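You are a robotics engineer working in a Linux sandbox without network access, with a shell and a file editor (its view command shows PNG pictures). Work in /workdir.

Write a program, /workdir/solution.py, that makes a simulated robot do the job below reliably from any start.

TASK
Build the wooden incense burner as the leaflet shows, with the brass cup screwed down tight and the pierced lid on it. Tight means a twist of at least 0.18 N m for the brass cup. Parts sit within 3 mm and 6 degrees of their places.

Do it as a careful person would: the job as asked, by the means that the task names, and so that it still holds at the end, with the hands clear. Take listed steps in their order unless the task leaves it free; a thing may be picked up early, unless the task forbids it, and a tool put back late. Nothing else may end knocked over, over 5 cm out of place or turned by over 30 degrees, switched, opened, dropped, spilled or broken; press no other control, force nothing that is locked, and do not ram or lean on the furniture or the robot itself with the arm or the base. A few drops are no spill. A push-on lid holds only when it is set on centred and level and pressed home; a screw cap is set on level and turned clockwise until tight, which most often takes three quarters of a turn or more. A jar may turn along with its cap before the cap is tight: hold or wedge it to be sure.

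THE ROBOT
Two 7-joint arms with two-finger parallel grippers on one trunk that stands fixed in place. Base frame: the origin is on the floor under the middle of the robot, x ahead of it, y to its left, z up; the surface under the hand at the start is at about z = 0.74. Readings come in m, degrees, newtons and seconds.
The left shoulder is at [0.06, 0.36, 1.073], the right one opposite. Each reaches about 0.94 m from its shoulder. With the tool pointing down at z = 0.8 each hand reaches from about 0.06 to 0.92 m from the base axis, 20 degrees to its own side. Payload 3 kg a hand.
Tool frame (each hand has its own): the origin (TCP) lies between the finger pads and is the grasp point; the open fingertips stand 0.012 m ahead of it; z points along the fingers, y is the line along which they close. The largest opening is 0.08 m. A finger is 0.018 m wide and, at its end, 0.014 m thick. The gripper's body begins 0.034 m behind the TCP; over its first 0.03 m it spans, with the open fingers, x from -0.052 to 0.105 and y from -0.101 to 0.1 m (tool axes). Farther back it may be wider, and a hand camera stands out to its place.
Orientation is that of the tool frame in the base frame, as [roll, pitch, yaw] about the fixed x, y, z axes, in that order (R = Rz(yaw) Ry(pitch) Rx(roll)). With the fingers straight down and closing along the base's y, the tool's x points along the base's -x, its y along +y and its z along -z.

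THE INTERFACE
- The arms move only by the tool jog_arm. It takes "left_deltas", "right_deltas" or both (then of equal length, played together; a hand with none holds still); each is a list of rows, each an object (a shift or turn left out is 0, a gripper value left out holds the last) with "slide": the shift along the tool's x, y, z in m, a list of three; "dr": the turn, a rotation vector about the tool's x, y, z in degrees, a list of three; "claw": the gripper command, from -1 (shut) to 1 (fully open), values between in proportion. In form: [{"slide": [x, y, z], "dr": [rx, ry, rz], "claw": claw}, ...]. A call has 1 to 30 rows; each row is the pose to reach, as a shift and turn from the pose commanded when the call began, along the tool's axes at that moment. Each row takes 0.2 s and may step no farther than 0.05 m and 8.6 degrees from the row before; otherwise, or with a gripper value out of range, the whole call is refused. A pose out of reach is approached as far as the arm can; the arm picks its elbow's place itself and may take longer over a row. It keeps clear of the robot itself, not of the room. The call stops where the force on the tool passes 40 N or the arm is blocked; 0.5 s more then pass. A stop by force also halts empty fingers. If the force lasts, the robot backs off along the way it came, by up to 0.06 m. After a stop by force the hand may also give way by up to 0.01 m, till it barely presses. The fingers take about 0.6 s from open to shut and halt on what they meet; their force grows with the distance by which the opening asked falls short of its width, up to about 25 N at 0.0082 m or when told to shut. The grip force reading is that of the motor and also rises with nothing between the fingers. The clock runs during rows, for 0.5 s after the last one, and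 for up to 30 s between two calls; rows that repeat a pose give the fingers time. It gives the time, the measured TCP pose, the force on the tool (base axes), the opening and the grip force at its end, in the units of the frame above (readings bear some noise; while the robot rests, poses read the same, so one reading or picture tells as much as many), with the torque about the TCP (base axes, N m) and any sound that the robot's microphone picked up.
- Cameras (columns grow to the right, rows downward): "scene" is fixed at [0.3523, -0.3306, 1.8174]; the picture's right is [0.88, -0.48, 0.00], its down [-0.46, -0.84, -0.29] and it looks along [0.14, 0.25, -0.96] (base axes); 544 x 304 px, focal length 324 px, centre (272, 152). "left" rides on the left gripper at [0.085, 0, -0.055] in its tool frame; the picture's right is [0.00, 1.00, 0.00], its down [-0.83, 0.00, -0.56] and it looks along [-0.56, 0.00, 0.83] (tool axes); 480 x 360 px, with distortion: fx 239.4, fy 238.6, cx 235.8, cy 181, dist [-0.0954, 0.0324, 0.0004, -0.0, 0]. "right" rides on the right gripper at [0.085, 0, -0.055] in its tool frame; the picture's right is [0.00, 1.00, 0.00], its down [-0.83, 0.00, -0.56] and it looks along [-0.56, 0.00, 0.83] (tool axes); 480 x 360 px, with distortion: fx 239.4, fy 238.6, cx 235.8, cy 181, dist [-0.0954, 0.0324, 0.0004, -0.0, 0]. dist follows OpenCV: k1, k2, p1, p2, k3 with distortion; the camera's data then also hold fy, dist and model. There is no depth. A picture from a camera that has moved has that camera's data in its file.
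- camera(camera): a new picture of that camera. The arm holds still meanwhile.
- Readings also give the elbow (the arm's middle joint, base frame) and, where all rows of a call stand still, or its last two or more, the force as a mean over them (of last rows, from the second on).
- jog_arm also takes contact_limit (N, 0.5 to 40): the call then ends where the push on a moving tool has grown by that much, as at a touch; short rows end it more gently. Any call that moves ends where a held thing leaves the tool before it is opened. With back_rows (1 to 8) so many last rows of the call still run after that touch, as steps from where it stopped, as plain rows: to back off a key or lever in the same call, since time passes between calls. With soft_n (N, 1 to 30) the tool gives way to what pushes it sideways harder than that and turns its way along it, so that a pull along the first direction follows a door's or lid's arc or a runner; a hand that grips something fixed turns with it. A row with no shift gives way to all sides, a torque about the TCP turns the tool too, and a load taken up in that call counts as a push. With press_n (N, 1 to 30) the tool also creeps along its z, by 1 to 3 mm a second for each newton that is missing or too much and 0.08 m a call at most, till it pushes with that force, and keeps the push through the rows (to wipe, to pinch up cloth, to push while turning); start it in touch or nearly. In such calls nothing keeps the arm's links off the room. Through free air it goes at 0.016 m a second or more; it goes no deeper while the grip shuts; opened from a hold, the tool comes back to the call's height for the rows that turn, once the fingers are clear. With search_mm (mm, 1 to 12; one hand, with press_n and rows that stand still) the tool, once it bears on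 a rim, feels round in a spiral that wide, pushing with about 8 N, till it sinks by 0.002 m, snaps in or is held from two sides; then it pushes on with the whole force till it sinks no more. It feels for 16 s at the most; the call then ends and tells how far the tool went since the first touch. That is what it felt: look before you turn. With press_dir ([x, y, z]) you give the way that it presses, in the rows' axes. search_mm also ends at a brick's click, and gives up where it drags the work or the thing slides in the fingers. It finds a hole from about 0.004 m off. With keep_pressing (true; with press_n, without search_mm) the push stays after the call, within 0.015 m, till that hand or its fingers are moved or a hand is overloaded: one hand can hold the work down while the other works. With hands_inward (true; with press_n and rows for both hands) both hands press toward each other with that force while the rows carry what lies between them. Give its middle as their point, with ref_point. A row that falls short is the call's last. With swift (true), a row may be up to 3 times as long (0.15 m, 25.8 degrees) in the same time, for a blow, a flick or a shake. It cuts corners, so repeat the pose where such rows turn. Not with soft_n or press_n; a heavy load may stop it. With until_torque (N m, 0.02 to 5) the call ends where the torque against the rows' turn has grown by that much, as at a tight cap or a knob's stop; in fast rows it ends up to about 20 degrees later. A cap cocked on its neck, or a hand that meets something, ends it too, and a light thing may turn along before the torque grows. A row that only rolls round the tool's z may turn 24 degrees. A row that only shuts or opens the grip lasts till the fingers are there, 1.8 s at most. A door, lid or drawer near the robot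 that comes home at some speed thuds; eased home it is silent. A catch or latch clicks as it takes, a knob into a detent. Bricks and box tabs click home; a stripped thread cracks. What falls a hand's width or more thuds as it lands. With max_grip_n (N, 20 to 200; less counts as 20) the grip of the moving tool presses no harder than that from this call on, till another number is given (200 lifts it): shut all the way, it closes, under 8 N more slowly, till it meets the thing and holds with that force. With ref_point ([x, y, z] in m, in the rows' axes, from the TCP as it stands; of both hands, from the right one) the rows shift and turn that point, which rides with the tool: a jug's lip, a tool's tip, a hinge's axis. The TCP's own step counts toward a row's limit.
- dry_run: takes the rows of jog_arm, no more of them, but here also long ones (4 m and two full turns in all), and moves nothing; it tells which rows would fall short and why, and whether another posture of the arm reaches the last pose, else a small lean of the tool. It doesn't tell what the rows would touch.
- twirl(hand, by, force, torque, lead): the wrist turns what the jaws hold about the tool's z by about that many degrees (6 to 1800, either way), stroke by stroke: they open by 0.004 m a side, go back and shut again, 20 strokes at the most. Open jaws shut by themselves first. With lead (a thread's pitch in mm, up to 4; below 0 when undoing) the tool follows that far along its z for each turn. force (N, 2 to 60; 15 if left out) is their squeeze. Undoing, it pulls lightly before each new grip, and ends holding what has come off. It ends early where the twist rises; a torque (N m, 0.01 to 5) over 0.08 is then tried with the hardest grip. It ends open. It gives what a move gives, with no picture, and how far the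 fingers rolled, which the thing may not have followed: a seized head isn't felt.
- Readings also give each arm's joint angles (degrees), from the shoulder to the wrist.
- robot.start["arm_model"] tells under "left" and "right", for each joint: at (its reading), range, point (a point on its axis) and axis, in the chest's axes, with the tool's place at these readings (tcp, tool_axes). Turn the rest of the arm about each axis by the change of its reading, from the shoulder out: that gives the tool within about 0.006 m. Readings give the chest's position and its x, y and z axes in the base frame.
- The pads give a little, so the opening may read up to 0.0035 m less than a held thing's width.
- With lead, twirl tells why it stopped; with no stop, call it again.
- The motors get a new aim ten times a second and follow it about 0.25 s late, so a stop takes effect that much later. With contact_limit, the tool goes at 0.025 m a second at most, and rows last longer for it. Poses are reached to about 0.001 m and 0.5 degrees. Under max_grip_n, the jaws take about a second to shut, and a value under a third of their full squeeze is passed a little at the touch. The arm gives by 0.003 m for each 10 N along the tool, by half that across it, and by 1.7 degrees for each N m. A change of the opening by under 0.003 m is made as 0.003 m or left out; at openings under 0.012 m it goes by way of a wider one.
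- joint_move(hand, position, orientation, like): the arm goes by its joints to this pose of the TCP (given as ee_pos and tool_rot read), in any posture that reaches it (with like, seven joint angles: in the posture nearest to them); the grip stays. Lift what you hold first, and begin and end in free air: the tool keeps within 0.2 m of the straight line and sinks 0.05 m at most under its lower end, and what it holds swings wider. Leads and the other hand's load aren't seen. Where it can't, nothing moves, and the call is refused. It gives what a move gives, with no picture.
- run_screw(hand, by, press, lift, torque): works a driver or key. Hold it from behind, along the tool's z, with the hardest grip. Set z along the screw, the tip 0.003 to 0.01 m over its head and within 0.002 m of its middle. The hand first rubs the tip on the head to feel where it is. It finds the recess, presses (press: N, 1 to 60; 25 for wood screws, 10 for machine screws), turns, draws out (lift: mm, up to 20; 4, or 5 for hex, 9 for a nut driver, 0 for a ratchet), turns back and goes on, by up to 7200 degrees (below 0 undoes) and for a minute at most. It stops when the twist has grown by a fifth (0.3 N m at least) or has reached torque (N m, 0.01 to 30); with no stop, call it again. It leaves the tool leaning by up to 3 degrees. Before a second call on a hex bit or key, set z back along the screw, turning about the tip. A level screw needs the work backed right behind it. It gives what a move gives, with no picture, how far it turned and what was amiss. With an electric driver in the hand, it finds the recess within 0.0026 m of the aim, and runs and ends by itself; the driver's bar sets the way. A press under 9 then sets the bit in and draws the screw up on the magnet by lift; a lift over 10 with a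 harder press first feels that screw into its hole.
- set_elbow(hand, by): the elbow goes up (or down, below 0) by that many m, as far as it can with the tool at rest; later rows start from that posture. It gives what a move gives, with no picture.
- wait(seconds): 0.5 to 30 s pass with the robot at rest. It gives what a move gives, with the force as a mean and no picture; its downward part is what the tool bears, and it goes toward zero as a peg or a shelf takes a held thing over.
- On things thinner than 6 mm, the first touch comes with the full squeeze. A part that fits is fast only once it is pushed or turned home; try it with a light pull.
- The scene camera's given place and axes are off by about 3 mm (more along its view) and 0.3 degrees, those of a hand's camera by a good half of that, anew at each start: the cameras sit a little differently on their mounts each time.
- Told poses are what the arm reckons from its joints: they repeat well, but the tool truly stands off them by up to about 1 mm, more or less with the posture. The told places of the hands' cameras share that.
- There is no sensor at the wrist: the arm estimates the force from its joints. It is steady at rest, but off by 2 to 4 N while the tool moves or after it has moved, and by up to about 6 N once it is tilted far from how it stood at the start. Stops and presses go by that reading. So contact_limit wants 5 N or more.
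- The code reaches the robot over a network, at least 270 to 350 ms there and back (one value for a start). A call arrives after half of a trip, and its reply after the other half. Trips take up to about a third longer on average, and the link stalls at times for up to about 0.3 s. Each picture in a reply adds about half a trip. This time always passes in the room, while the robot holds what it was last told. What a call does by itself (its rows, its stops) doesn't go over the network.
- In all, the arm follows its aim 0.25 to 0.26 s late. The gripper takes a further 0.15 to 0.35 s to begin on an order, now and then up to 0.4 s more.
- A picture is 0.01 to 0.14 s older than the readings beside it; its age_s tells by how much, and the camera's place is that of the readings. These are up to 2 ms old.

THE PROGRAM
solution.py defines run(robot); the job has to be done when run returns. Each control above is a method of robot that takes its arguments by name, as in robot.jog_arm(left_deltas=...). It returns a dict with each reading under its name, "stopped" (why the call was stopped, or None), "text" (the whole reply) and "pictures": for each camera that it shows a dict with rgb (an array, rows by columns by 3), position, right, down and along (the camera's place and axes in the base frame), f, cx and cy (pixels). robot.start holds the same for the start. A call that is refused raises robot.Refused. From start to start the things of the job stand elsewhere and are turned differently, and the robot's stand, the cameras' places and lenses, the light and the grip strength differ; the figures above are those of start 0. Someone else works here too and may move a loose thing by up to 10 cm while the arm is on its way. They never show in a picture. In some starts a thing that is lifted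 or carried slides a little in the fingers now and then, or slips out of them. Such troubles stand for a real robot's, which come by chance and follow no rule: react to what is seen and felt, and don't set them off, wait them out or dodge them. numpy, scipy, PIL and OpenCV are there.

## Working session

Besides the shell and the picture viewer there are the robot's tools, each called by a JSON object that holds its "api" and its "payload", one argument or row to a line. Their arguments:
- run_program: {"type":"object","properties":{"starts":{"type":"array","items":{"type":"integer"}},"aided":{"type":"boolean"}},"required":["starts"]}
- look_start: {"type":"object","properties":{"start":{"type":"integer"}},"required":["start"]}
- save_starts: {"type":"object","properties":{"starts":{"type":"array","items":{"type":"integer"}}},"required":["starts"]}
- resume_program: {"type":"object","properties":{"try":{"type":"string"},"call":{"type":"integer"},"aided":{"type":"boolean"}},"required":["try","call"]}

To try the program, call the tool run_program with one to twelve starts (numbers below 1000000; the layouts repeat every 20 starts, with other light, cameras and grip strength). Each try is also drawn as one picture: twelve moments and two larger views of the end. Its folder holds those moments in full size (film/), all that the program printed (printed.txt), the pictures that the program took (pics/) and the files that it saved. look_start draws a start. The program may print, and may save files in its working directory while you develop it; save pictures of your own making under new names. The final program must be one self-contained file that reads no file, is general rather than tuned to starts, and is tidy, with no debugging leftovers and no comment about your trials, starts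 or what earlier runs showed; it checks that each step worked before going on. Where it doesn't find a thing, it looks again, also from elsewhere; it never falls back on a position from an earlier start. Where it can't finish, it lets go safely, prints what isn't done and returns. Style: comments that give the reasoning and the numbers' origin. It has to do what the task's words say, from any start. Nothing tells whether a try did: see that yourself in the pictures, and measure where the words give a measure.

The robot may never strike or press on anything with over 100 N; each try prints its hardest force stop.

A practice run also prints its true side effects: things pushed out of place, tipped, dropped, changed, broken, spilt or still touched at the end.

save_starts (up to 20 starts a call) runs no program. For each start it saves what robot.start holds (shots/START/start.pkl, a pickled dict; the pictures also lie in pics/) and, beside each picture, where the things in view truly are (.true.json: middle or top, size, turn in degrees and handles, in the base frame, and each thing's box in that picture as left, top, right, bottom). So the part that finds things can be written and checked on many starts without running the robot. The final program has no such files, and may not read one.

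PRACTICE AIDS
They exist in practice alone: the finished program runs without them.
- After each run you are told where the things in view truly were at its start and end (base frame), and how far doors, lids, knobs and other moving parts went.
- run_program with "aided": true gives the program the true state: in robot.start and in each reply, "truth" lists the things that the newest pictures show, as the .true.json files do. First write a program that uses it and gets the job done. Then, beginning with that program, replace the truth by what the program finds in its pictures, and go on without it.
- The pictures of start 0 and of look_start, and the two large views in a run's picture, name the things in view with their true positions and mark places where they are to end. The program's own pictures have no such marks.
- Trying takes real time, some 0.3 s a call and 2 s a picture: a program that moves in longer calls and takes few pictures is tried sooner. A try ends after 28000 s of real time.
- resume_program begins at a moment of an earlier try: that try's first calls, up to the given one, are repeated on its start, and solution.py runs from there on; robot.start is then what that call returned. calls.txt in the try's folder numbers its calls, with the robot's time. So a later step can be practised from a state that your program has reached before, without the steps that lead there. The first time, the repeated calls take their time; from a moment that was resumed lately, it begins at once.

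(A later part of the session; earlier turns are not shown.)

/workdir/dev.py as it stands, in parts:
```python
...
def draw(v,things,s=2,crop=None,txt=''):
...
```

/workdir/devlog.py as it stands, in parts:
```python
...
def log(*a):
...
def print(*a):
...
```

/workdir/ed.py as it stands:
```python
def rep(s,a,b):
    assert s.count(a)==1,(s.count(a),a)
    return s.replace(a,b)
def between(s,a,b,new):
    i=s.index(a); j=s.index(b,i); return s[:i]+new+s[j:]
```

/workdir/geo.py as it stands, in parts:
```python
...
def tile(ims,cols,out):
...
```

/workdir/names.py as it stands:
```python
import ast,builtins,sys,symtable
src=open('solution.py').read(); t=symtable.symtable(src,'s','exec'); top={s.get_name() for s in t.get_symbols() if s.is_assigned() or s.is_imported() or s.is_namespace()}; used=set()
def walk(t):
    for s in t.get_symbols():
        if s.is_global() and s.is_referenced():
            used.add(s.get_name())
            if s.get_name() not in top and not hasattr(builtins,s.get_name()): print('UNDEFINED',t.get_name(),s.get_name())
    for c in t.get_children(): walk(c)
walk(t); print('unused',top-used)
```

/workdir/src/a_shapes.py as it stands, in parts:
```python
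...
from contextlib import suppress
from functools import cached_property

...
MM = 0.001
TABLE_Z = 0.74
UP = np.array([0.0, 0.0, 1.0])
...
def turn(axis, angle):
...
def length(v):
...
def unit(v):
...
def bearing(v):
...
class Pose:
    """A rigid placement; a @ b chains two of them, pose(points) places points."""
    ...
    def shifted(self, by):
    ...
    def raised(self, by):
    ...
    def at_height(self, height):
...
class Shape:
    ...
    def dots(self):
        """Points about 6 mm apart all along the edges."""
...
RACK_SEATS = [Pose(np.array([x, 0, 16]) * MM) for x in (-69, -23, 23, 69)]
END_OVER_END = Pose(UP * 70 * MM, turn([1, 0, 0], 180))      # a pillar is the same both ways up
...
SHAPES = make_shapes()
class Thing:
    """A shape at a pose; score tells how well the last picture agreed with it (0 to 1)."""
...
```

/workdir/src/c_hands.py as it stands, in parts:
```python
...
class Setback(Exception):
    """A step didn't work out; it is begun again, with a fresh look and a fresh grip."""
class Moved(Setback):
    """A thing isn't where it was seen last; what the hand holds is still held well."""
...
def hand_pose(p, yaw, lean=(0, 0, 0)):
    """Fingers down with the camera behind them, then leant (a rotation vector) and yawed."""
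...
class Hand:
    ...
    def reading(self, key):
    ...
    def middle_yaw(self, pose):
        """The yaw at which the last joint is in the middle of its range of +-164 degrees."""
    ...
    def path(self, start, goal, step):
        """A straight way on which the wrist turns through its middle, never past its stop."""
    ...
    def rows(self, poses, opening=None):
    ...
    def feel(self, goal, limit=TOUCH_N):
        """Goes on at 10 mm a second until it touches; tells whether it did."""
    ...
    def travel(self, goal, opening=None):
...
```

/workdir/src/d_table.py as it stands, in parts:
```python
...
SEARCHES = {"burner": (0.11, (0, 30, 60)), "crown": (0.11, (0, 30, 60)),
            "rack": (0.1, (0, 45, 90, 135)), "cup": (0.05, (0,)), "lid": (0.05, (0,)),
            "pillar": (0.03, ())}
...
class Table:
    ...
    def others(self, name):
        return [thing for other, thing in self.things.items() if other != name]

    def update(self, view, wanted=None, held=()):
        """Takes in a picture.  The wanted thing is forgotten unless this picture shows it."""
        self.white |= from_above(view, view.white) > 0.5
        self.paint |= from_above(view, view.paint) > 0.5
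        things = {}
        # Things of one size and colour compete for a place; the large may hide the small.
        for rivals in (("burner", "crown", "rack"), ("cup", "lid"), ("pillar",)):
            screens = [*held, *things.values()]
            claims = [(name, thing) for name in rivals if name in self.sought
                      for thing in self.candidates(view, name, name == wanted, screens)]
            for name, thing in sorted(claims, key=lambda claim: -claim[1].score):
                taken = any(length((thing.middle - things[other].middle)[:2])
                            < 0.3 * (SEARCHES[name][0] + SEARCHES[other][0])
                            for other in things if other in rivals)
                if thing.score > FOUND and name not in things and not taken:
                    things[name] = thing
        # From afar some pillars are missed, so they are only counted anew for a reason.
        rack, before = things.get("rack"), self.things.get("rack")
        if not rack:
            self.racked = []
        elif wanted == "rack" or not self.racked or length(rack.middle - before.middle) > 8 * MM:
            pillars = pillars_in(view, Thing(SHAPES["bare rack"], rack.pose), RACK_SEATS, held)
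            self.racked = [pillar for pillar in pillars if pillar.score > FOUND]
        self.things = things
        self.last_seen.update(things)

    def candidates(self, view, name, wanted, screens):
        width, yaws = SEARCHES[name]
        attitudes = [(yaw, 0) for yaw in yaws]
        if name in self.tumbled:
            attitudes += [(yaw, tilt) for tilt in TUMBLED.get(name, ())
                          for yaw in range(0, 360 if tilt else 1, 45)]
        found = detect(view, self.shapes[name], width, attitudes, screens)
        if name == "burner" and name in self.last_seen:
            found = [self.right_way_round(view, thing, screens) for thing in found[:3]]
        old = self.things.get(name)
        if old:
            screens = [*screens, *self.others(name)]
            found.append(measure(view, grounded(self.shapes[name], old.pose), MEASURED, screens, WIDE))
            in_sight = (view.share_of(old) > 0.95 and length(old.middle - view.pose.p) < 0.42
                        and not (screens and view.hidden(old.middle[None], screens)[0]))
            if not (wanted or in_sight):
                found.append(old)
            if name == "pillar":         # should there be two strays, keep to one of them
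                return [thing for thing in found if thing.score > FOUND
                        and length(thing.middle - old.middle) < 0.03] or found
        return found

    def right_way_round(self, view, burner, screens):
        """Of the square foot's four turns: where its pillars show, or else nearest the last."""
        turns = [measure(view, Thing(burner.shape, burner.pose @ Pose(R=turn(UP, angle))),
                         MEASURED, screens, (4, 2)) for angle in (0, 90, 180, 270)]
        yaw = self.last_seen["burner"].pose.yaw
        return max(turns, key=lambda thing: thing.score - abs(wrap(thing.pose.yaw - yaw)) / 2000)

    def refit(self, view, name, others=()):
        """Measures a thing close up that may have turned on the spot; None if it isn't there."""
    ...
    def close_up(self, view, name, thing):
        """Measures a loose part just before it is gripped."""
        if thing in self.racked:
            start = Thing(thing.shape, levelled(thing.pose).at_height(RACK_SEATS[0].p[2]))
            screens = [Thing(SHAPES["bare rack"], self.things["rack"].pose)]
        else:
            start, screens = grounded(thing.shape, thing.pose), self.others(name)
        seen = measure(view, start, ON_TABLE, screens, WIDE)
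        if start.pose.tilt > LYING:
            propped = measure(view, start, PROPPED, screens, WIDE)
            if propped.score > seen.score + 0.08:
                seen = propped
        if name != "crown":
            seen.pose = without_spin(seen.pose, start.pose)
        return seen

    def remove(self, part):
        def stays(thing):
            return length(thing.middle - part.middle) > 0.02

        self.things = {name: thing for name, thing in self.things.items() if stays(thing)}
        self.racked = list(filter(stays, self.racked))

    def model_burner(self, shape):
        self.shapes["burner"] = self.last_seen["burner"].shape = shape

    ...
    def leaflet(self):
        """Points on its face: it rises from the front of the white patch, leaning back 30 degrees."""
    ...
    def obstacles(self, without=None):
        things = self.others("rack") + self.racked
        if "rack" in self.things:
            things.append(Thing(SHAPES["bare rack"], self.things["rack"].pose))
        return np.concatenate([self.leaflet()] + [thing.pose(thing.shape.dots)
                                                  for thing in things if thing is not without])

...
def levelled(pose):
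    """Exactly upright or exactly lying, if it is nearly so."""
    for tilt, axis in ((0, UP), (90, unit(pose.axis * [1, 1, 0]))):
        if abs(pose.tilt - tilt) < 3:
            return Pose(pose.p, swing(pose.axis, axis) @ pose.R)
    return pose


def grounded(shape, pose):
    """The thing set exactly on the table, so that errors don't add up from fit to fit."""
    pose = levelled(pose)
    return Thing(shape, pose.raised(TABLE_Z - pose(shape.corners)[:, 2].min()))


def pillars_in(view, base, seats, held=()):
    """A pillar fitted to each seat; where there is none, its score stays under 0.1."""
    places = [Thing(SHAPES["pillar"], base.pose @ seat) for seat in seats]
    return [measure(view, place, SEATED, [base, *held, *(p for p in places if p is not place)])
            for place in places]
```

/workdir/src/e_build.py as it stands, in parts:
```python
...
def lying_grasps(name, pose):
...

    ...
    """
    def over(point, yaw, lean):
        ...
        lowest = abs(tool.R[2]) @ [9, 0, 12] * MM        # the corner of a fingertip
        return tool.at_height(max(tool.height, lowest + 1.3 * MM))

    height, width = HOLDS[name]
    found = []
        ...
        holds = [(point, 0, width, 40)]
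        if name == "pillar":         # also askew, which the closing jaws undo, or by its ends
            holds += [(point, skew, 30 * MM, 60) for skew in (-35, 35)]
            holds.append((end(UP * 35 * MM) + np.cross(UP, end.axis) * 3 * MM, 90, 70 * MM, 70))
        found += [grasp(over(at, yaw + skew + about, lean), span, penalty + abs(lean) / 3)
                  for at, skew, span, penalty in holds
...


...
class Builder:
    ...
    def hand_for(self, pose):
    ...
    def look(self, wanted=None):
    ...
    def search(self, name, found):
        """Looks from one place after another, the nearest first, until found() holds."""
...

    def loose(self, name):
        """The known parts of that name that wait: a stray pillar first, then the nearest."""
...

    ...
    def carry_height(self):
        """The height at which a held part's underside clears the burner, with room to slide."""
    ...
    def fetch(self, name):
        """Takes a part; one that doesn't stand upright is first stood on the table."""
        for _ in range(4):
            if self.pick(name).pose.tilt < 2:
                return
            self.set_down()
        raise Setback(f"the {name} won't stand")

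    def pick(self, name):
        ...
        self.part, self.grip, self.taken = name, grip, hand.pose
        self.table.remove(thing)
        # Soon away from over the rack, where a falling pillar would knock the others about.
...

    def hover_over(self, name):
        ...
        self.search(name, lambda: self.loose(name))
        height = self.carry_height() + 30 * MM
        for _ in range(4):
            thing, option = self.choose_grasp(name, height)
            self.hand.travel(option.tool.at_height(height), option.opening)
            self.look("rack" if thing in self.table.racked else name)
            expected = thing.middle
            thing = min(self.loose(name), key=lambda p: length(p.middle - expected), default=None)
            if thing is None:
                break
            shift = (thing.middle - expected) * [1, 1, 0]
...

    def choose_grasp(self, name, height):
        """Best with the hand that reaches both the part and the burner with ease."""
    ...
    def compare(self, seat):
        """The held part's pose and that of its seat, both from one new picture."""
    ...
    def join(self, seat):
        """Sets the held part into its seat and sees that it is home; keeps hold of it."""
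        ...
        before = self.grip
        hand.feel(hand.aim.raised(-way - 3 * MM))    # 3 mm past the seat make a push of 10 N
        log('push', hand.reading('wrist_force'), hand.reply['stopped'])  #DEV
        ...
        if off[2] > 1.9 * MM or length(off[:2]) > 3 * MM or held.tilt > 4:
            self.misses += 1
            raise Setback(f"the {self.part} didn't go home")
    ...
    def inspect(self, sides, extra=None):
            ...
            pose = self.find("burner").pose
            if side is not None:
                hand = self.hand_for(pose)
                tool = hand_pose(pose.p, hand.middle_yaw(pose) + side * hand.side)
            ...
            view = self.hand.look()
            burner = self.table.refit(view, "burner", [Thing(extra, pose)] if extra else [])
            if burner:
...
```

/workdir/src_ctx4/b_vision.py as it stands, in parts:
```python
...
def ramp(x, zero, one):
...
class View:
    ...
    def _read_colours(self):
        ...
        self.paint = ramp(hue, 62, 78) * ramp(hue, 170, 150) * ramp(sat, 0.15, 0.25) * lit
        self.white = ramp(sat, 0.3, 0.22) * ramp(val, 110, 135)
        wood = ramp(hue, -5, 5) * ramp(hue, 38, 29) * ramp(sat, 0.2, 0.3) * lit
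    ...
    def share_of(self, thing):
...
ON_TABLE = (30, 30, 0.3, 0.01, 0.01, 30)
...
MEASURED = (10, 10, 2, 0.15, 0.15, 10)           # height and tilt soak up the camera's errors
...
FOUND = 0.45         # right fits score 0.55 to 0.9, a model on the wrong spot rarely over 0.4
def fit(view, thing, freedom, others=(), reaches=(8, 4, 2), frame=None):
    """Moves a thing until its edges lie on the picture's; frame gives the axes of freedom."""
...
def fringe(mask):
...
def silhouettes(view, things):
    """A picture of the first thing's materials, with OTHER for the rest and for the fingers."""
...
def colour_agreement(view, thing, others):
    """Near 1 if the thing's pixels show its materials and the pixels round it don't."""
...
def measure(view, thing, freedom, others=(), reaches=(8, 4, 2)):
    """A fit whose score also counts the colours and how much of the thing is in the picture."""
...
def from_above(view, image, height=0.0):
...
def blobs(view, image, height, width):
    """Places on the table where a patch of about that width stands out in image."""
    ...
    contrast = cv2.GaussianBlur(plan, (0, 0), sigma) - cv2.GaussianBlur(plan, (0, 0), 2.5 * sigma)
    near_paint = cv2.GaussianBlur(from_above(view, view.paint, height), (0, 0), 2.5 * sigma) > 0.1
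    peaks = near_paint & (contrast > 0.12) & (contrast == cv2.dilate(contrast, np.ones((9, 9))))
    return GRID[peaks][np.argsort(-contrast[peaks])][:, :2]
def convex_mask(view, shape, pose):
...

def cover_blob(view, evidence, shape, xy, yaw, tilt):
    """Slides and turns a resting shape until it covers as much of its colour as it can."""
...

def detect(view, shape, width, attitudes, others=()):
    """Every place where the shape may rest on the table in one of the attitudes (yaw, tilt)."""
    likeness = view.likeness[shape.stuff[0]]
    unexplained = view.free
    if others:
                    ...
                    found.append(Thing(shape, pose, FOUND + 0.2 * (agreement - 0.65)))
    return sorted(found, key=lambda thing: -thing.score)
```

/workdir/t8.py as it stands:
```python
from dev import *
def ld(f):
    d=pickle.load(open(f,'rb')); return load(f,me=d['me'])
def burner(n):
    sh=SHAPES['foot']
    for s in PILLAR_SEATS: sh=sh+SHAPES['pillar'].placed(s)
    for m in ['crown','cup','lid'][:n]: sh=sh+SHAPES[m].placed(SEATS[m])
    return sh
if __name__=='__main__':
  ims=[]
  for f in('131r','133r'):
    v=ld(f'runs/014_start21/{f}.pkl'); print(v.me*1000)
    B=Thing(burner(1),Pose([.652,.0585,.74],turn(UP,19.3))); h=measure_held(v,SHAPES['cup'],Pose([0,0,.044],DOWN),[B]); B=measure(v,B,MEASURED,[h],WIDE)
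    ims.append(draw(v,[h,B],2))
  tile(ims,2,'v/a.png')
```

```bash
cd /workdir && export OMP_NUM_THREADS=1 OPENBLAS_NUM_THREADS=1 && cat t10.py | head -8; grep -E "^(49|56|60|66|72) table" runs/035_start107/log.txt | cut -c1-260; cat > t23.py <<'EOF'
from t10 import *
d=sys.argv[1]; ims=[]
for n in sys.argv[2:]:
    v=ld(glob.glob(f'runs/{d}/{int(n):03d}?.pkl')[0]); ims.append(draw(v,[],1,txt=n))
tile(ims,3,'v/a.png')
EOF
python t23.py 035_start107 49 56 60 63 72 75
```

```text
from t8 import *
import re
def P(s):
    m=re.match(r'\((\S+) (\S+) (\S+) y(\S+) t',s); x,y,z,yaw=map(float,m.groups()); return Pose(np.array([x,y,z])*MM,turn(UP,yaw))
def closes():
  for d in sorted(glob.glob('runs/01[78]_start*')):
    rack=None
    for l in open(d+'/log.txt'):
49 table None crown burner(531.0 44.3 739.2 y2.6 t0.1)s0.91 rack(677.1 276.1 738.9 y82.1 t0.1)s0.89 lid cup pillar(678.9 257.2 748.9 y5.6 t90.0)s0.71 racked [0.83, 0.84]
56 table pillar burner crown rack(676.2 276.4 738.6 y82.2 t0.0)s0.89 lid cup pillar(734.7 269.5 748.8 y-174.9 t90.0)s0.58 racked [0.83, 0.84]
60 table pillar burner crown rack(676.1 276.0 738.6 y82.2 t0.0)s0.90 lid cup pillar(737.0 267.9 748.9 y-176.8 t90.0)s0.66 racked [0.83, 0.84]
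66 table None burner crown rack(676.0 276.1 738.5 y82.1 t0.0)s0.90 lid cup pillar racked [0.83, 0.84]
72 table pillar burner crown rack(676.3 276.2 738.8 y82.2 t0.0)s0.89 lid cup pillar(666.9 263.5 749.0 y3.9 t90.0)s0.68 racked [0.83, 0.84]
```

View /workdir/v/a.png

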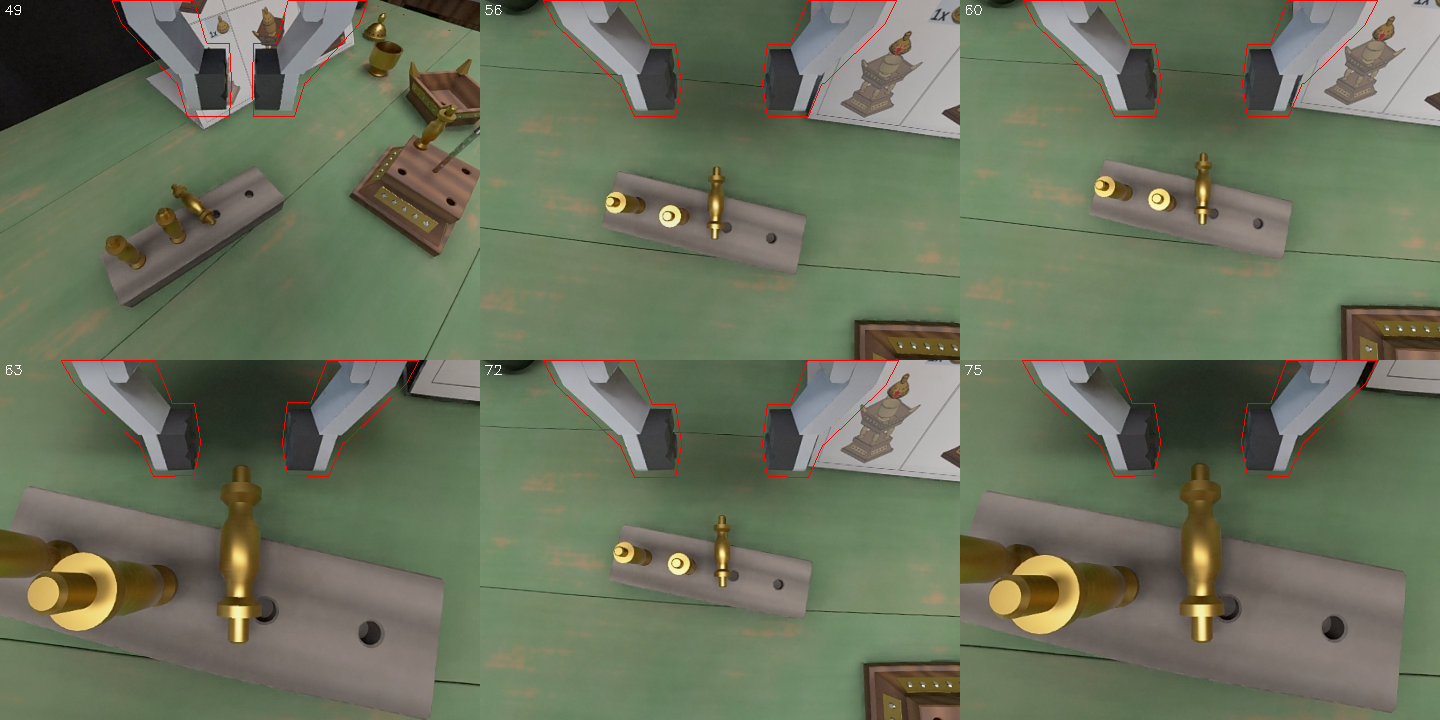

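```bash
cd /workdir && cat xs.py xb.sh | head -40; cat > e1.py <<'EOF'
from ed import *
f='src/b_vision.py'; s=open(f).read()
s=rep(s,'''        self.white = ramp(sat''','''        self.ground = self.paint                 # what a loose part can lie on
        self.white = ramp(sat''')
s=rep(s,'''    near_paint = cv2.GaussianBlur(from_above(view, view.paint, height), (0, 0), 2.5 * sigma) > 0.1
    peaks = near_paint & (contrast''','''    ground = cv2.GaussianBlur(from_above(view, view.ground, height), (0, 0), 2.5 * sigma)
    peaks = (ground > 0.1) & (contrast''')
s=between(s,'def cover_blob(','def detect(','''def unexplained(view, things):
    """The pixels that show neither the fingers nor any of the things."""
    if not things:
        return view.free > 0
    return cv2.dilate(silhouettes(view, things), np.ones((5, 5), np.uint8)) == 0


def evidence_for(shape, view, pixels):
    """Above 0 where those pixels have the shape's colour, below where they don't."""
    return (view.likeness[shape.stuff[0]] - 0.45) * pixels


def cover(evidence, shape, pose_at, place, angles):
    """Shifts and turns a shape until it covers the most evidence (a picture for each view)."""
    def pose(q):
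        return pose_at(q[:len(place)] * MM, *q[len(place):])

    def worth(q):
        masks = {view: convex_mask(view, shape, pose(q)) for view in evidence}
        return sum(cv2.mean(evidence[view], mask)[0] * cv2.countNonZero(mask)
                   for view, mask in masks.items())

    best = np.r_[place / MM, angles]
    most = worth(best)
    for size in (12, 6, 3, 1.5):
        for step in np.tile(np.eye(len(best)) * size, (len(place) + (size > 6), 1)):
            for trial in (best + step, best - step):
                value = worth(trial)
                if value > most:
                    most, best = value, trial
    return most, pose(best)


''')
s=between(s,'    likeness = view.likeness[shape.stuff[0]]\n    unexplained','    return sorted(found','''    pixels = unexplained(view, others)
    evidence = {view: evidence_for(shape, view, pixels)}
    found = []
    height = min(shape.dots[:, 2].mean(), width / 2)
    for xy in blobs(view, view.likeness[shape.stuff[0]] * pixels, height, width)[:5]:
        covers = [cover(evidence, shape, partial(shape.resting, tilt=tilt), xy, [yaw])
                  for yaw, tilt in attitudes]
        for worth, pose in sorted(covers, key=lambda entry: -entry[0])[:3]:
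            # The ground round it tells a real part from those printed on the leaflet.
            mask = convex_mask(view, shape, pose)
            around = fringe(mask) & pixels
            on_ground = view.ground[around].sum() / max(around.sum(), 1)
            if worth > 0 and on_ground > 0.25:
                rough = Thing(shape, pose)
                found += [measure(view, start, MEASURED, others, (4, 2))
                          for start in (rough, fit(view, rough, ON_TABLE, others, (12, 6)))]
                # On a pillar 10 pixels wide, gleams outshine the edges: its colour has to do.
                if width < 0.04 and length(pose.p - view.pose.p) < 0.48:
                    agreement = (colour_agreement(view, rough, others) * ramp(on_ground, 0.4, 0.7)
                                 * ramp(pixels[mask > 0].mean(), 0.3, 0.6))
                    found.append(Thing(shape, pose, FOUND + 0.2 * (agreement - 0.65)))
''')
s=s.rstrip('\n')+'''


def triangulate(views, sightings, others):
    """A pillar's pose in space from several pictures.

    A sighting is a camera's place and the pillar as fitted from there on the table's level;
    if it lies higher, it is nearer on the same line of sight.
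    """
    shape = SHAPES["pillar"]
    evidence = {view: evidence_for(shape, view, unexplained(view, others)) for view in views}

    def pose_at(middle, yaw, tilt):
        return Pose(middle, turn(UP, yaw) @ turn([0, 1, 0], tilt)) @ Pose(-shape.middle)

    covers = [cover(evidence, shape, pose_at, seen.middle + unit(eye - seen.middle) * nearer * MM,
                    [bearing(seen.pose.axis), seen.pose.tilt])
              for eye, seen in sightings for nearer in (0, 20, 40, 60)]
    _, pose = max(covers, key=lambda entry: entry[0])
    log('covers', *sorted(int(c[0]) for c in covers))  #DEV
    return pose if pose.tilt <= 90 else pose @ END_OVER_END


'''
open(f,'w').write(s)
f='src/a_shapes.py'; s=open(f).read()
s=rep(s,'import cached_property','import cached_property, partial'); open(f,'w').write(s)

f='src/d_table.py'; s=open(f).read()
s=rep(s,'''doesn't stand

''','''doesn't stand
# What a part's lowest point can rest on: the table, a hole in the rack, the rack, the foot.
FLOORS = np.array([0, 16, 26, 56]) * MM

''')
s=between(s,'    def update(self','    def candidates','''    def brass_bearers(self):
        """Everything whose brass might be taken for a stray pillar."""
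        return self.racked + [thing for name, thing in self.things.items()
                              if name not in ("rack", "pillar")]

    def bare_rack(self):
        """The rack without its pillars, as a list that is empty while it is out of sight."""
        return [Thing(SHAPES["bare rack"], thing.pose)
                for name, thing in self.things.items() if name == "rack"]

    def update(self, view, wanted=None, held=()):
        """Takes in a picture.  The wanted thing is forgotten unless this picture shows it."""
        self.white |= from_above(view, view.white) > 0.5
        self.paint |= from_above(view, view.paint) > 0.5
        before, things = self.things, {}
        # Things of one size and colour compete for a place; the large may hide the small.
        for rivals in (("burner", "crown", "rack"), ("cup", "lid")):
            screens = [*held, *things.values()]
            claims = [(name, thing) for name in rivals if name in self.sought for thing
                      in self.candidates(view, name, before.get(name), name == wanted, screens)]
            for name, thing in sorted(claims, key=lambda claim: -claim[1].score):
                taken = any(length((thing.middle - things[other].middle)[:2])
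                            < 0.3 * (SEARCHES[name][0] + SEARCHES[other][0])
                            for other in things if other in rivals)
                if name not in things and not taken:
                    things[name] = thing
        self.things = things
        if "rack" not in things:
            self.racked = []
        for rack in self.bare_rack():
            view.ground = np.maximum(view.paint, convex_mask(view, rack.shape, rack.pose))
            # From afar some pillars are missed, so they are only counted anew for a reason.
            if (wanted in ("rack", "pillar") and view.share_of(rack) > 0.3 or not self.racked
                    or length(rack.pose.p - before["rack"].pose.p) > 8 * MM):
                self.racked = [pillar for pillar in pillars_in(view, rack, RACK_SEATS, held)
                               if pillar.score > FOUND]
        if "pillar" in self.sought & self.tumbled:
            old = before.get("pillar")
            strays = self.candidates(view, "pillar", old, wanted == "pillar",
                                     [*held, *self.brass_bearers()])
            # Should there be two of them, keep to one.
            same = [new for new in strays if old and length(new.middle - old.middle) < 0.05]
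            if strays:
                things["pillar"] = max(same or strays, key=lambda stray: stray.score)
        self.last_seen.update(things)

''')
s=rep(s,'def candidates(self, view, name, wanted, screens):\n','def candidates(self, view, name, old, wanted, screens):\n        """The places where a thing may be now; old is where it was, if that is known."""\n')
s=rep(s,'''        old = self.things.get(name)
        if old:
            screens = [*screens, *self.others(name)]
''','''        if old:
            screens = [*screens, *self.others(name)]
''')
s=between(s,'''            if name == "pillar":         # should''','    def right_way_round','''        return [thing for thing in found if thing.score > FOUND]

''')
s=rep(s,'''        return [thing for other, thing in self.things.items() if other != name]
''','''        if name == "pillar":
            return self.brass_bearers() + self.bare_rack()
        return [thing for other, thing in self.things.items() if other != name]
''')
s=between(s,'''        if thing in self.racked:
            start''','        seen = measure(view, start, ON_TABLE','''        start = grounded(thing.shape, thing.pose)
        screens = [other for other in self.others(name) if other is not thing]
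''')
s=between(s,'        things = self.others("rack") + self.racked','        return np.concatenate([self.leaflet','        things = self.others("rack") + self.racked + self.bare_rack()\n')
s=between(s,'def grounded(','def pillars_in','''def grounded(shape, pose):
    """The thing set exactly on its floor, so that errors don't add up from fit to fit."""
    pose = levelled(pose)
    gaps = TABLE_Z + FLOORS - pose(shape.corners)[:, 2].min()
    return Thing(shape, pose.raised(min(gaps, key=abs)))


''')
open(f,'w').write(s)

f='src/e_build.py'; s=open(f).read()
s=rep(s,'''        return tool.at_height(max(tool.height, lowest + 1.3 * MM))
''','''        floor = max(tool.height - width / 2, 0) if name == "pillar" else 0
        return tool.at_height(max(tool.height, floor + lowest + 1.3 * MM))
''')
s=rep(s,'''    def loose(self, name):''','''    def look_at(self, point, side):
        """A picture with the point in its middle, taken with the wrist turned by side degrees."""
        spot = Pose(point).at_height(self.carry_height() + 0.07)
        hand = self.hand_for(spot)
        tool = hand_pose(spot.p, hand.middle_yaw(spot) + side * hand.side)
        hand.travel(tool @ Pose([0.04, 0, 0]), 0.08)
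        return hand.look()

    def pin_down_stray(self):
        """One picture doesn't tell if a fallen pillar lies on the table or higher up; three do."""
        table = self.table
        point, views, sightings = table.things["pillar"].middle, [], []
        for side in (-40, 20, 80):
            views.append(self.look_at(point, side))
            table.update(views[-1], "pillar")
            seen = table.things.get("pillar")
            if seen and length(seen.middle - point) < 0.07:
                sightings.append((views[-1].pose.p, seen))
        if not sightings:
            raise Moved("the pillar isn't where it was")
        pose = triangulate(views, sightings, table.brass_bearers())
        table.things["pillar"] = grounded(SHAPES["pillar"], pose)
        log('pinned', pose, (pose(SHAPES['pillar'].middle) / MM).round(1), table.things['pillar'])  #DEV

    def loose(self, name):''')
s=rep(s,'''        height = self.carry_height() + 30 * MM
        for _ in range(4):
            thing, option = self.choose_grasp(name, height)
            self.hand.travel(option.tool.at_height(height), option.opening)
''','''        height = self.carry_height() + 30 * MM
        for _ in range(4):
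            if name == "pillar" and name in self.table.things:
                self.pin_down_stray()
            thing, option = self.choose_grasp(name, height)
            self.hand.travel(option.tool.at_height(height), option.opening)
            if thing is self.table.things.get("pillar"):
                return thing, option
''')
s=between(s,'''            if side is not None:
                hand = self.hand_for''','            burner = self.table.refit(view, "burner", [Thing(extra','''            view = self.hand.look() if side is None else self.look_at(pose.p, side)
''')
s=between(s,'        hand.feel(hand.aim.raised(-way - 3','            self.misses += 1','''        for _ in range(2):                           # a brush on the way can end a push early
            hand.feel(hand.aim.raised(-way - 3 * MM))    # 3 mm past the seat make a push of 10 N
            log('push', hand.reading('wrist_force'), hand.reply['stopped'])  #DEV
            held, goal = self.compare(seat)
            way = held.height - goal.height
            centred = length((held.p - goal.p)[:2]) < 3 * MM and held.tilt < 4
            if way < 1.9 * MM or not centred:
                break
        if way >= 1.9 * MM or not centred:
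''')
open(f,'w').write(s)
EOF
python e1.py && ./build.sh && python names.py
```

```text
def show(tag, r, h='left', near=None):
    if 'time_s' in r: print(tag, r['time_s'], r[h+'_ee_pos'], r[h+'_tool_rot'], 'F', r[h+'_wrist_force'], r[h+'_moment'], 'w', r[h+'_grip_width'], r[h+'_grip_force'], [l[:90] for l in r['text'].split('\n') if l.startswith(('heard','stopped'))])
    for t in r.get('truth') or []:
        if near is not None and np.linalg.norm(np.subtract(t['centre'][:2], near)) < 0.1: print('    ', tag, t['name'], t['centre'], t['yaw'], t['tilt'])
def bare_hand(robot, name='left'):
    h = Hand.__new__(Hand); h.robot, h.name, h.reply, h.side = robot, name, robot.start, 1 if name=='left' else -1
    h.shoulder = np.array([.06,.36*h.side,1.073]); h.aim, h.samples = h.pose, 1
    return h
#!/bin/bash
cd /workdir; echo "$1" > /tmp/p.py; ./build.sh "xs.py x1.py /tmp/p.py" >/dev/null
1738 solution.py
unused set()
```

```bash
cd /workdir && cat > e1.py <<'EOF'
from ed import *
f='src/d_table.py'; s=open(f).read()
s=between(s,'    def remove(self, part):','    def model_burner','''    def remove(self, name, part):
        self.things.pop(name, None)
        self.racked = [pillar for pillar in self.racked if length(pillar.middle - part.middle) > 0.01]

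''')
s=rep(s,'''    for tilt, axis in ((0, UP), (90, unit(pose.axis * [1, 1, 0]))):
        if abs(pose.tilt - tilt) < 3:''','''    for tilt, slack, axis in ((0, 15, UP), (90, 6, unit(pose.axis * [1, 1, 0]))):
        if abs(pose.tilt - tilt) < slack:''')
open(f,'w').write(s)
f='src/e_build.py'; s=open(f).read()
s=rep(s,'self.table.remove(thing)','self.table.remove(name, thing)')
open(f,'w').write(s)
EOF
python e1.py; cat > xj.py <<'EOF'

# drops every racked pillar during its lift; stops after the pillars
_rng = [None]; _left = [3]
_rise = Hand.rise
def _r(s, height, aside=(0, 0, 0)):
    if _rng[0] is None: _rng[0] = np.random.default_rng(int(s.robot.start['pictures']['left']['rgb'].sum()))
    if not aside[0] or _left[0] == 0: return _rise(s, height, aside)
    _left[0] -= 1
    start = s.aim; clear = start.raised(.02); away = clear.shifted(aside).raised(length(aside))
    poses = s.path(start, clear, 5 * MM) + s.path(clear, away, 0.02) + s.path(away, away.at_height(height), 0.03)
    k = int(_rng[0].integers(3, 7)); poses = poses[:k + 4]; rows = s.rows(poses)
    for r in list(rows.values())[0][k:]: r['claw'] = (s.width + .005) / .04 - 1
    s.reply = s.robot.jog_arm(**rows); s.aim = poses[-1]; log('INJECT', k, s.pose)
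    raise Setback("slip")
Hand.rise = _r
_todo = Builder.todo
Builder.todo = lambda s: _todo(s) if s.holes else []
EOF
./build.sh xj.py; python names.py
```

```text
1752 solution.py
unused set()
```

{"api": "run_program", "payload": {
  "starts": [107,100,101,108,109,103],
  "aided": true
}}

```text
start 107: the program ran to its end; ended at 292 s after 165 calls; force stops 0; side effects: none; picture: runs/036_start107/film.png
truly, at the start (base frame, m): burner foot middle [0.531, 0.045, 0.806], turned 3.0 degrees; brass pillar middle [0.685, 0.344, 0.791], turned -98.0 degrees; brass pillar middle [0.679, 0.299, 0.791], turned -98.0 degrees; brass pillar middle [0.673, 0.253, 0.791], turned -98.0 degrees; brass pillar middle [0.667, 0.208, 0.791], turned -98.0 degrees; burner crown middle [0.573, -0.17, 0.77], turned 145.0 degrees; pierced lid middle [0.792, -0.332, 0.766], turned 12.0 degrees; brass cup middle [0.708, -0.193, 0.766], turned 121.0 degrees; pillar rack middle [0.676, 0.276, 0.753], turned -98.0 degrees; leaflet middle [0.899, -0.041, 0.873], turned -91.0 degrees
truly, at the end (base frame, m): burner foot middle [0.531, 0.045, 0.806], turned 3.0 degrees; brass pillar middle [0.502, 0.071, 0.821], turned -74.0 degrees; brass pillar middle [0.505, 0.015, 0.821], turned -26.0 degrees; brass pillar middle [0.557, 0.074, 0.821], turned -47.0 degrees; brass pillar middle [0.56, 0.018, 0.821], turned -59.0 degrees; burner crown middle [0.573, -0.17, 0.77], turned 145.0 degrees; pierced lid middle [0.792, -0.332, 0.766], turned 12.0 degrees; brass cup middle [0.708, -0.193, 0.766], turned 121.0 degrees; pillar rack middle [0.676, 0.276, 0.753], turned -98.0 degrees
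16 Setback: slip.
62 Setback: slip.
75 Setback: the pillar isn't where it was.
87 Setback: slip.
165 The incense burner is built.

start 100: the program ran to its end; ended at 997 s after 485 calls; force stops 0; side effects: burner pillar on the floor; picture: runs/036_start100/film.png
truly, at the start (base frame, m): burner foot middle [0.532, -0.096, 0.806], turned 93.0 degrees; brass pillar middle [0.559, 0.22, 0.791], turned -124.0 degrees; brass pillar middle [0.533, 0.182, 0.791], turned -124.0 degrees; brass pillar middle [0.508, 0.144, 0.791], turned -124.0 degrees; brass pillar middle [0.482, 0.106, 0.791], turned -124.0 degrees; burner crown middle [0.663, -0.283, 0.77], turned -142.0 degrees; pierced lid middle [0.436, -0.282, 0.766], turned -97.0 degrees; brass cup middle [0.577, -0.483, 0.766], turned 106.0 degrees; pillar rack middle [0.52, 0.163, 0.753], turned -124.0 degrees; leaflet middle [0.872, 0.051, 0.873], turned -85.0 degrees
truly, at the end (base frame, m): burner foot middle [0.532, -0.096, 0.806], turned 93.0 degrees; brass pillar middle [0.505, -0.126, 0.821], turned -156.0 degrees; brass pillar middle [0.561, -0.122, 0.821], turned -118.0 degrees; brass pillar middle [0.558, -0.066, 0.821], turned -167.0 degrees; burner crown middle [0.663, -0.283, 0.77], turned -142.0 degrees; pierced lid middle [0.436, -0.282, 0.766], turned -97.0 degrees; brass cup middle [0.577, -0.483, 0.766], turned 106.0 degrees
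17 Setback: slip.
63 Setback: slip.
76 Setback: the pillar isn't where it was.
88 Setback: slip.
141 Setback: the right hand didn't get through (out of reach).
239 Setback: the pillar is nowhere to be seen.
266 Setback: the pillar is nowhere to be seen.
293 Setback: the pillar is nowhere to be seen.
320 Setback: the pillar is nowhere to be seen.
347 Setback: the pillar is nowhere to be seen.
374 Setback: the pillar is nowhere to be seen.
401 Setback: the pillar is nowhere to be seen.
428 Setback: the pillar is nowhere to be seen.
455 Setback: the pillar is nowhere to be seen.
482 Setback: the pillar is nowhere to be seen.
485 Not done: pillar, crown, cup, screwing, lid.

start 101: the program ran to its end; ended at 665 s after 345 calls; force stops 0; side effects: none; picture: runs/036_start101/film.png
truly, at the start (base frame, m): burner foot middle [0.652, 0.058, 0.806], turned 19.0 degrees; brass pillar middle [0.536, 0.351, 0.791], turned -80.0 degrees; brass pillar middle [0.544, 0.306, 0.791], turned -80.0 degrees; brass pillar middle [0.552, 0.261, 0.791], turned -80.0 degrees; brass pillar middle [0.56, 0.215, 0.791], turned -80.0 degrees; burner crown middle [0.593, -0.21, 0.77], turned -70.0 degrees; pierced lid middle [0.636, -0.336, 0.766], turned -69.0 degrees; brass cup middle [0.637, -0.423, 0.766], turned -58.0 degrees; pillar rack middle [0.548, 0.283, 0.753], turned -80.0 degrees; leaflet middle [0.859, 0.093, 0.873], turned -94.0 degrees
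truly, at the end (base frame, m): burner foot middle [0.652, 0.058, 0.806], turned 19.0 degrees; brass pillar middle [0.616, 0.076, 0.821], turned -105.0 degrees; brass pillar middle [0.635, 0.023, 0.821], turned -149.0 degrees; brass pillar middle [0.669, 0.094, 0.821], turned -130.0 degrees; brass pillar middle [0.687, 0.041, 0.821], turned -142.0 degrees; burner crown middle [0.593, -0.21, 0.77], turned -70.0 degrees; pierced lid middle [0.636, -0.336, 0.766], turned -69.0 degrees; brass cup middle [0.637, -0.423, 0.766], turned -58.0 degrees; pillar rack middle [0.548, 0.281, 0.753], turned -80.0 degrees
16 Setback: slip.
29 Setback: the pillar isn't where it was.
41 Setback: slip.
115 Setback: slip.
170 Setback: the left hand didn't get through (out of reach).
206 Setback: the left hand didn't get through (out of reach).
345 The incense burner is built.

start 108: the program ran to its end; ended at 383 s after 211 calls; force stops 0; side effects: none; picture: runs/036_start108/film.png
truly, at the start (base frame, m): burner foot middle [0.675, -0.105, 0.806], turned 79.0 degrees; brass pillar middle [0.649, 0.15, 0.791], turned -125.0 degrees; brass pillar middle [0.622, 0.112, 0.791], turned -125.0 degrees; brass pillar middle [0.596, 0.074, 0.791], turned -125.0 degrees; brass pillar middle [0.57, 0.036, 0.791], turned -125.0 degrees; burner crown middle [0.434, -0.174, 0.77], turned 124.0 degrees; pierced lid middle [0.557, -0.491, 0.766], turned -58.0 degrees; brass cup middle [0.706, -0.266, 0.766], turned -131.0 degrees; pillar rack middle [0.609, 0.093, 0.753], turned -125.0 degrees; leaflet middle [0.874, -0.063, 0.873], turned -85.0 degrees
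truly, at the end (base frame, m): burner foot middle [0.675, -0.105, 0.806], turned 79.0 degrees; brass pillar middle [0.643, -0.127, 0.821], turned -46.0 degrees; brass pillar middle [0.709, -0.083, 0.821], turned 165.0 degrees; brass pillar middle [0.653, -0.073, 0.821], turned 89.0 degrees; brass pillar middle [0.697, -0.138, 0.821], turned 125.0 degrees; burner crown middle [0.434, -0.174, 0.77], turned 124.0 degrees; pierced lid middle [0.557, -0.491, 0.766], turned -58.0 degrees; brass cup middle [0.706, -0.266, 0.766], turned -131.0 degrees
15 Setback: slip.
42 Setback: the right hand didn't get through (out of reach).
89 Setback: the pillar isn't where it was.
101 Setback: slip.
118 Setback: the pillar isn't where it was.
130 Setback: slip.
143 Setback: the pillar isn't where it was.
211 The incense burner is built.

start 109: the program ran to its end; ended at 1133 s after 561 calls; force stops 0; side effects: none; picture: runs/036_start109/film.png
truly, at the start (base frame, m): burner foot middle [0.383, -0.058, 0.806], turned -105.0 degrees; brass pillar middle [0.553, 0.338, 0.791], turned -82.0 degrees; brass pillar middle [0.559, 0.292, 0.791], turned -82.0 degrees; brass pillar middle [0.566, 0.247, 0.791], turned -82.0 degrees; brass pillar middle [0.572, 0.201, 0.791], turned -82.0 degrees; burner crown middle [0.607, -0.112, 0.77], turned -75.0 degrees; pierced lid middle [0.616, -0.365, 0.766], turned 155.0 degrees; brass cup middle [0.524, -0.257, 0.766], turned -77.0 degrees; pillar rack middle [0.562, 0.269, 0.753], turned -82.0 degrees; leaflet middle [0.811, -0.033, 0.873], turned -85.0 degrees; clay pot middle [0.89, -0.52, 0.786], turned -90.0 degrees
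truly, at the end (base frame, m): burner foot middle [0.384, -0.058, 0.806], turned -106.0 degrees; brass pillar middle [0.364, -0.024, 0.821], turned 57.0 degrees; brass pillar middle [0.418, -0.039, 0.821], turned 85.0 degrees; brass pillar middle [0.35, -0.078, 0.821], turned 124.0 degrees; brass pillar middle [0.403, -0.093, 0.821], turned 140.0 degrees; burner crown middle [0.607, -0.112, 0.77], turned -75.0 degrees; pierced lid middle [0.616, -0.365, 0.766], turned 155.0 degrees; brass cup middle [0.524, -0.257, 0.766], turned -77.0 degrees; pillar rack middle [0.565, 0.284, 0.753], turned -80.0 degrees
16 Setback: slip.
29 Setback: the pillar isn't where it was.
41 Setback: slip.
154 Setback: the left hand didn't get through (stopped in row 7 (left hand): the force on the tool changed by as much as was asked; the commanded pose now lies on the row's line, as far along as the tool got).
173 Setback: the left hand didn't get through (stopped in row 7 (left hand): the force on the tool changed by as much as was asked; the commanded pose now lies on the row's line, as far along as the tool got).
179 Setback: the left hand didn't get through (out of reach).
197 Setback: the left hand didn't get through (stopped in row 6 (left hand): the force on the tool changed by as much as was asked; the commanded pose now lies on the row's line, as far along as the tool got).
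268 Setback: the pillar isn't where it was.
561 The incense burner is built.

start 103: the program ran to its end; ended at 888 s after 432 calls; force stops 0; side effects: none; picture: runs/036_start103/film.png
truly, at the start (base frame, m): burner foot middle [0.53, -0.019, 0.806], turned 80.0 degrees; brass pillar middle [0.677, 0.256, 0.791], turned -97.0 degrees; brass pillar middle [0.671, 0.21, 0.791], turned -97.0 degrees; brass pillar middle [0.665, 0.165, 0.791], turned -97.0 degrees; brass pillar middle [0.659, 0.119, 0.791], turned -97.0 degrees; burner crown middle [0.596, -0.21, 0.77], turned 45.0 degrees; pierced lid middle [0.74, -0.434, 0.766], turned -55.0 degrees; brass cup middle [0.599, -0.346, 0.766], turned -167.0 degrees; pillar rack middle [0.668, 0.187, 0.753], turned -97.0 degrees
truly, at the end (base frame, m): burner foot middle [0.53, -0.019, 0.806], turned 80.0 degrees; brass pillar middle [0.807, 0.201, 0.748], turned 160.0 degrees; brass pillar middle [0.553, -0.052, 0.821], turned 168.0 degrees; brass pillar middle [0.498, -0.042, 0.821], turned 115.0 degrees; brass pillar middle [0.563, 0.003, 0.821], turned -88.0 degrees; burner crown middle [0.596, -0.21, 0.77], turned 45.0 degrees; pierced lid middle [0.74, -0.434, 0.766], turned -55.0 degrees; brass cup middle [0.599, -0.346, 0.766], turned -167.0 degrees
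16 Setback: slip.
41 Setback: slip.
66 Setback: slip.
79 Setback: the pillar isn't where it was.
101 Setback: held like this, the pillar can't be brought to its seat.
169 Setback: neither hand has a free way to the pillar.
188 Setback: neither hand has a free way to the pillar.
247 Setback: neither hand has a free way to the pillar.
262 Setback: neither hand has a free way to the pillar.
283 Setback: neither hand has a free way to the pillar.
304 Setback: neither hand has a free way to the pillar.
325 Setback: neither hand has a free way to the pillar.
346 Setback: neither hand has a free way to the pillar.
367 Setback: neither hand has a free way to the pillar.
388 Setback: neither hand has a free way to the pillar.
409 Setback: neither hand has a free way to the pillar.
430 Setback: neither hand has a free way to the pillar.
432 Not done: pillar, crown, cup, screwing, lid.
```

```bash
cd /workdir && cat > lp.py <<'EOF'
import sys,re
d,a,b=sys.argv[1],int(sys.argv[2]),int(sys.argv[3]); pat=sys.argv[4] if len(sys.argv)>4 else 'pinned|choose|no choice|close|grip|down|PRINT|UNWIND|INJECT'
tr=''
for l in open(f'runs/{d}/log.txt'):
    n=int(l.split()[0]); l=l.rstrip()
    if ' truth ' in l: tr=re.sub(r"[',]|pillar ",'',l.split('truth')[1])
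    if a<=n<=b and re.search(pat,l):
        if 'pinned' in l:
            m=re.match(r'(\d+) pinned \(\S+ \S+ \S+ (y\S+ t\S+)\) (\[.*\])',l); l=f'{m[1]} pin {" ".join(m[3].split())} {m[2]} TRUE{tr}'; tr=''
        if ' down ' in l: l=l.split(' [')[0]+(' touch' if 'stopped' in l else '')
        print(re.sub(r'(\d{3})\.\d',r'\1',l.replace(' pillar',''))[:140])
EOF
python lp.py 036_start109 0 330
```

```text
7 choose left -9.3 35 (572 202 809 y-26.9 t0.0) 9
12 close (573 199 756 y-261 t0.0)s0.68
15 grip 0.0159 (0.2 -0.1 55.9 y-124 t0.1)
16 INJECT 4 (537 199 867 y-26.7 t0.1)
16 PRINT Setback: slip.
29 PRINT Setback: the isn't where it was.
32 choose left -6.9 105 (574 200 811 y43.0 t0.4) 9
37 close (573 201 756 y-262 t0.0)s0.73
40 grip 0.0159 (-0.2 0.3 55.7 y-55.2 t0.1)
41 INJECT 4 (537 200 867 y42.8 t0.1)
41 PRINT Setback: slip.
54 pin [541 233 772] y-213 t82.5 TRUE (pillar [0.538 0.235 0.774] -124 92)
55 choose left 66.5 61 (523 244 778 y2.0 t25.0) 7
59 close (567 214 775 y-213 t91.8)s0.67
62 grip 0.0159 (-39.2 -32.4 24.6 y-147 t108)
63 no choice left 0
72 choose left 12.3 134 (390 180 756 y60.0 t25.0) 35
75 down (390 180 758 y59.9 t25.1) touch
88 pin [401 197 747] y60.2 t78.0 TRUE (pillar [0.538 0.4 0.762] 160 122) (pillar [0.727 0.351 0.749] 6.0 90) (pillar [0.764 0.337 0.749] -16
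89 choose left 4.1 128 (412 215 765 y60.2 t135) 50
93 close (383 171 747 y57.0 t90.3)s0.63
96 grip 0.0159 (33.1 -0.3 46.1 y-0.1 t134)
98 choose left -10.2 16 (550 60.0 796 y-60.0 t134) 76
102 down (549 59.4 797 y-59.8 t134) touch
114 pin [554 49.8 776] y-223 t1.5 TRUE (pillar [0.538 0.4 0.762] 160 122) (pillar [0.727 0.351 0.749] 6.0 90) (pillar [0.764 0.337 0.749] -1
115 choose left -19.8 19 (554 49.2 796 y-58.0 t0.0) 54
119 close (554 50.1 740 y-223 t0.0)s0.76
122 grip 0.0156 (-0.1 -0.2 55.6 y-195 t0.2)
124 choose left -5.3 15 (402 -94.2 842 y-83.1 t0.4) 6
146 pin [728 349 746] y-264 t87.0 TRUE (pillar [0.538 0.4 0.762] 160 122) (pillar [0.727 0.351 0.749] 6.0 90) (pillar [0.764 0.337 0.749] -1
147 choose left 72.7 -75 (726 370 756 y-119 t25.0) 6
152 close (730 315 749 y-263 t90.0)s0.63
154 PRINT Setback: the left hand didn't get through (stopped in row 7 (left hand): the force on the tool changed by as much as was asked; th
164 pin [728 349 747] y-261 t81.0 TRUE (pillar [0.538 0.4 0.762] 160 122) (pillar [0.727 0.351 0.749] 6.0 90) (pillar [0.764 0.335 0.748] -1
167 choose left 94.1 111 (732 329 756 y63.7 t135) 7
171 close (731 317 745 y-264 t86.8)s0.63
173 PRINT Setback: the left hand didn't get through (stopped in row 7 (left hand): the force on the tool changed by as much as was asked; th
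179 PRINT Setback: the left hand didn't get through (out of reach).
187 pin [728 349 747] y-261 t79.5 TRUE (pillar [0.538 0.4 0.762] 160 122) (pillar [0.727 0.351 0.749] 6.0 90) (pillar [0.768 0.33 0.748] -16
190 choose left 93.1 -72 (725 370 764 y-116 t25.0) 6
195 close (731 318 749 y-264 t89.4)s0.72
197 PRINT Setback: the left hand didn't get through (stopped in row 6 (left hand): the force on the tool changed by as much as was asked; th
207 pin [729. 349 747] y-263 t85.5 TRUE (pillar [0.538 0.4 0.762] 160 122) (pillar [0.727 0.351 0.749] 6.0 90) (pillar [0.771 0.326 0.748] -
210 choose left 94.9 106 (726 370 756 y61.9 t135) 7
214 close (731 316 748 y-264 t90.0)s0.58
217 grip 0.0159 (27.2 -32.3 38.7 y-26.2 t125)
219 choose left -8.6 16 (550 60.0 796 y-60.0 t135) 70
223 down (550 59.8 800 y-60.0 t135) touch
235 pin [529 78.3 748] y-267 t81.0 TRUE (pillar [0.538 0.4 0.762] 160 122) (pillar [0.529 0.081 0.749] 1.0 90) (pillar [0.772 0.319 0.748] -
236 choose left 33.1 -14 (529 99.0 760 y-87.7 t0.0) 40
240 close (529 43.3 749 y-269 t90.9)s0.66
243 grip 0.0159 (-55.7 0.1 4.0 y-180 t89.0)
244 no choice left 0
245 choose left 6.3 -134 (430 140 753 y-210 t0.1) 44
248 down (430 139 753 y-210 t0.2)
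257 UNWIND [-4.6, -27.7, -16.3, 150, -8.9, 56.4, -14.3]
263 pin [414 148. 746] y-211 t79.5 TRUE (pillar [0.538 0.4 0.762] 160 122) (pillar [0.413 0.15 0.748] -119 90) (pillar [0.772 0.319 0.748] -
264 choose left 0.9 45 (432 137 756 y-31.2 t135) 44
268 close (444 131 741 y-209 t85.1)s0.63
268 PRINT Setback: the isn't where it was.
278 pin [414. 148 747] y-209 t84.0 TRUE (pillar [0.538 0.4 0.762] 160 122) (pillar [0.413 0.15 0.748] -119 90) (pillar [0.772 0.319 0.748] -
279 choose left 31.3 46 (432 138 756 y-29.5 t135) 50
283 close (444 131 743 y-209 t86.3)s0.62
286 grip 0.0159 (-18.6 0.2 -0.0 y-180 t48.9)
288 choose left -5.5 16 (550 60.0 796 y-60.0 t131) 76
291 down (550 59.8 796 y-60.0 t130)
303 pin [535 82.8 747] y-233 t84.0 TRUE (pillar [0.538 0.4 0.762] 160 122) (pillar [0.535 0.085 0.749] 38.0 90) (pillar [0.772 0.319 0.748] 
304 choose left 0.1 23 (548 66.1 756 y-53.3 t135) 44
308 close (556 56.0 743 y-231 t86.4)s0.63
311 grip 0.0159 (-19.3 0.3 -0.7 y-180 t48.5)
313 choose left -8.1 16 (550 60.0 795 y-60.0 t131) 68
316 down (551 59.6 795 y-60.1 t131)
328 pin [558 47.5 776] y-221 t1.5 TRUE
329 choose left -19.8 20 (558 46.9 796 y-56.8 t0.0) 54
```

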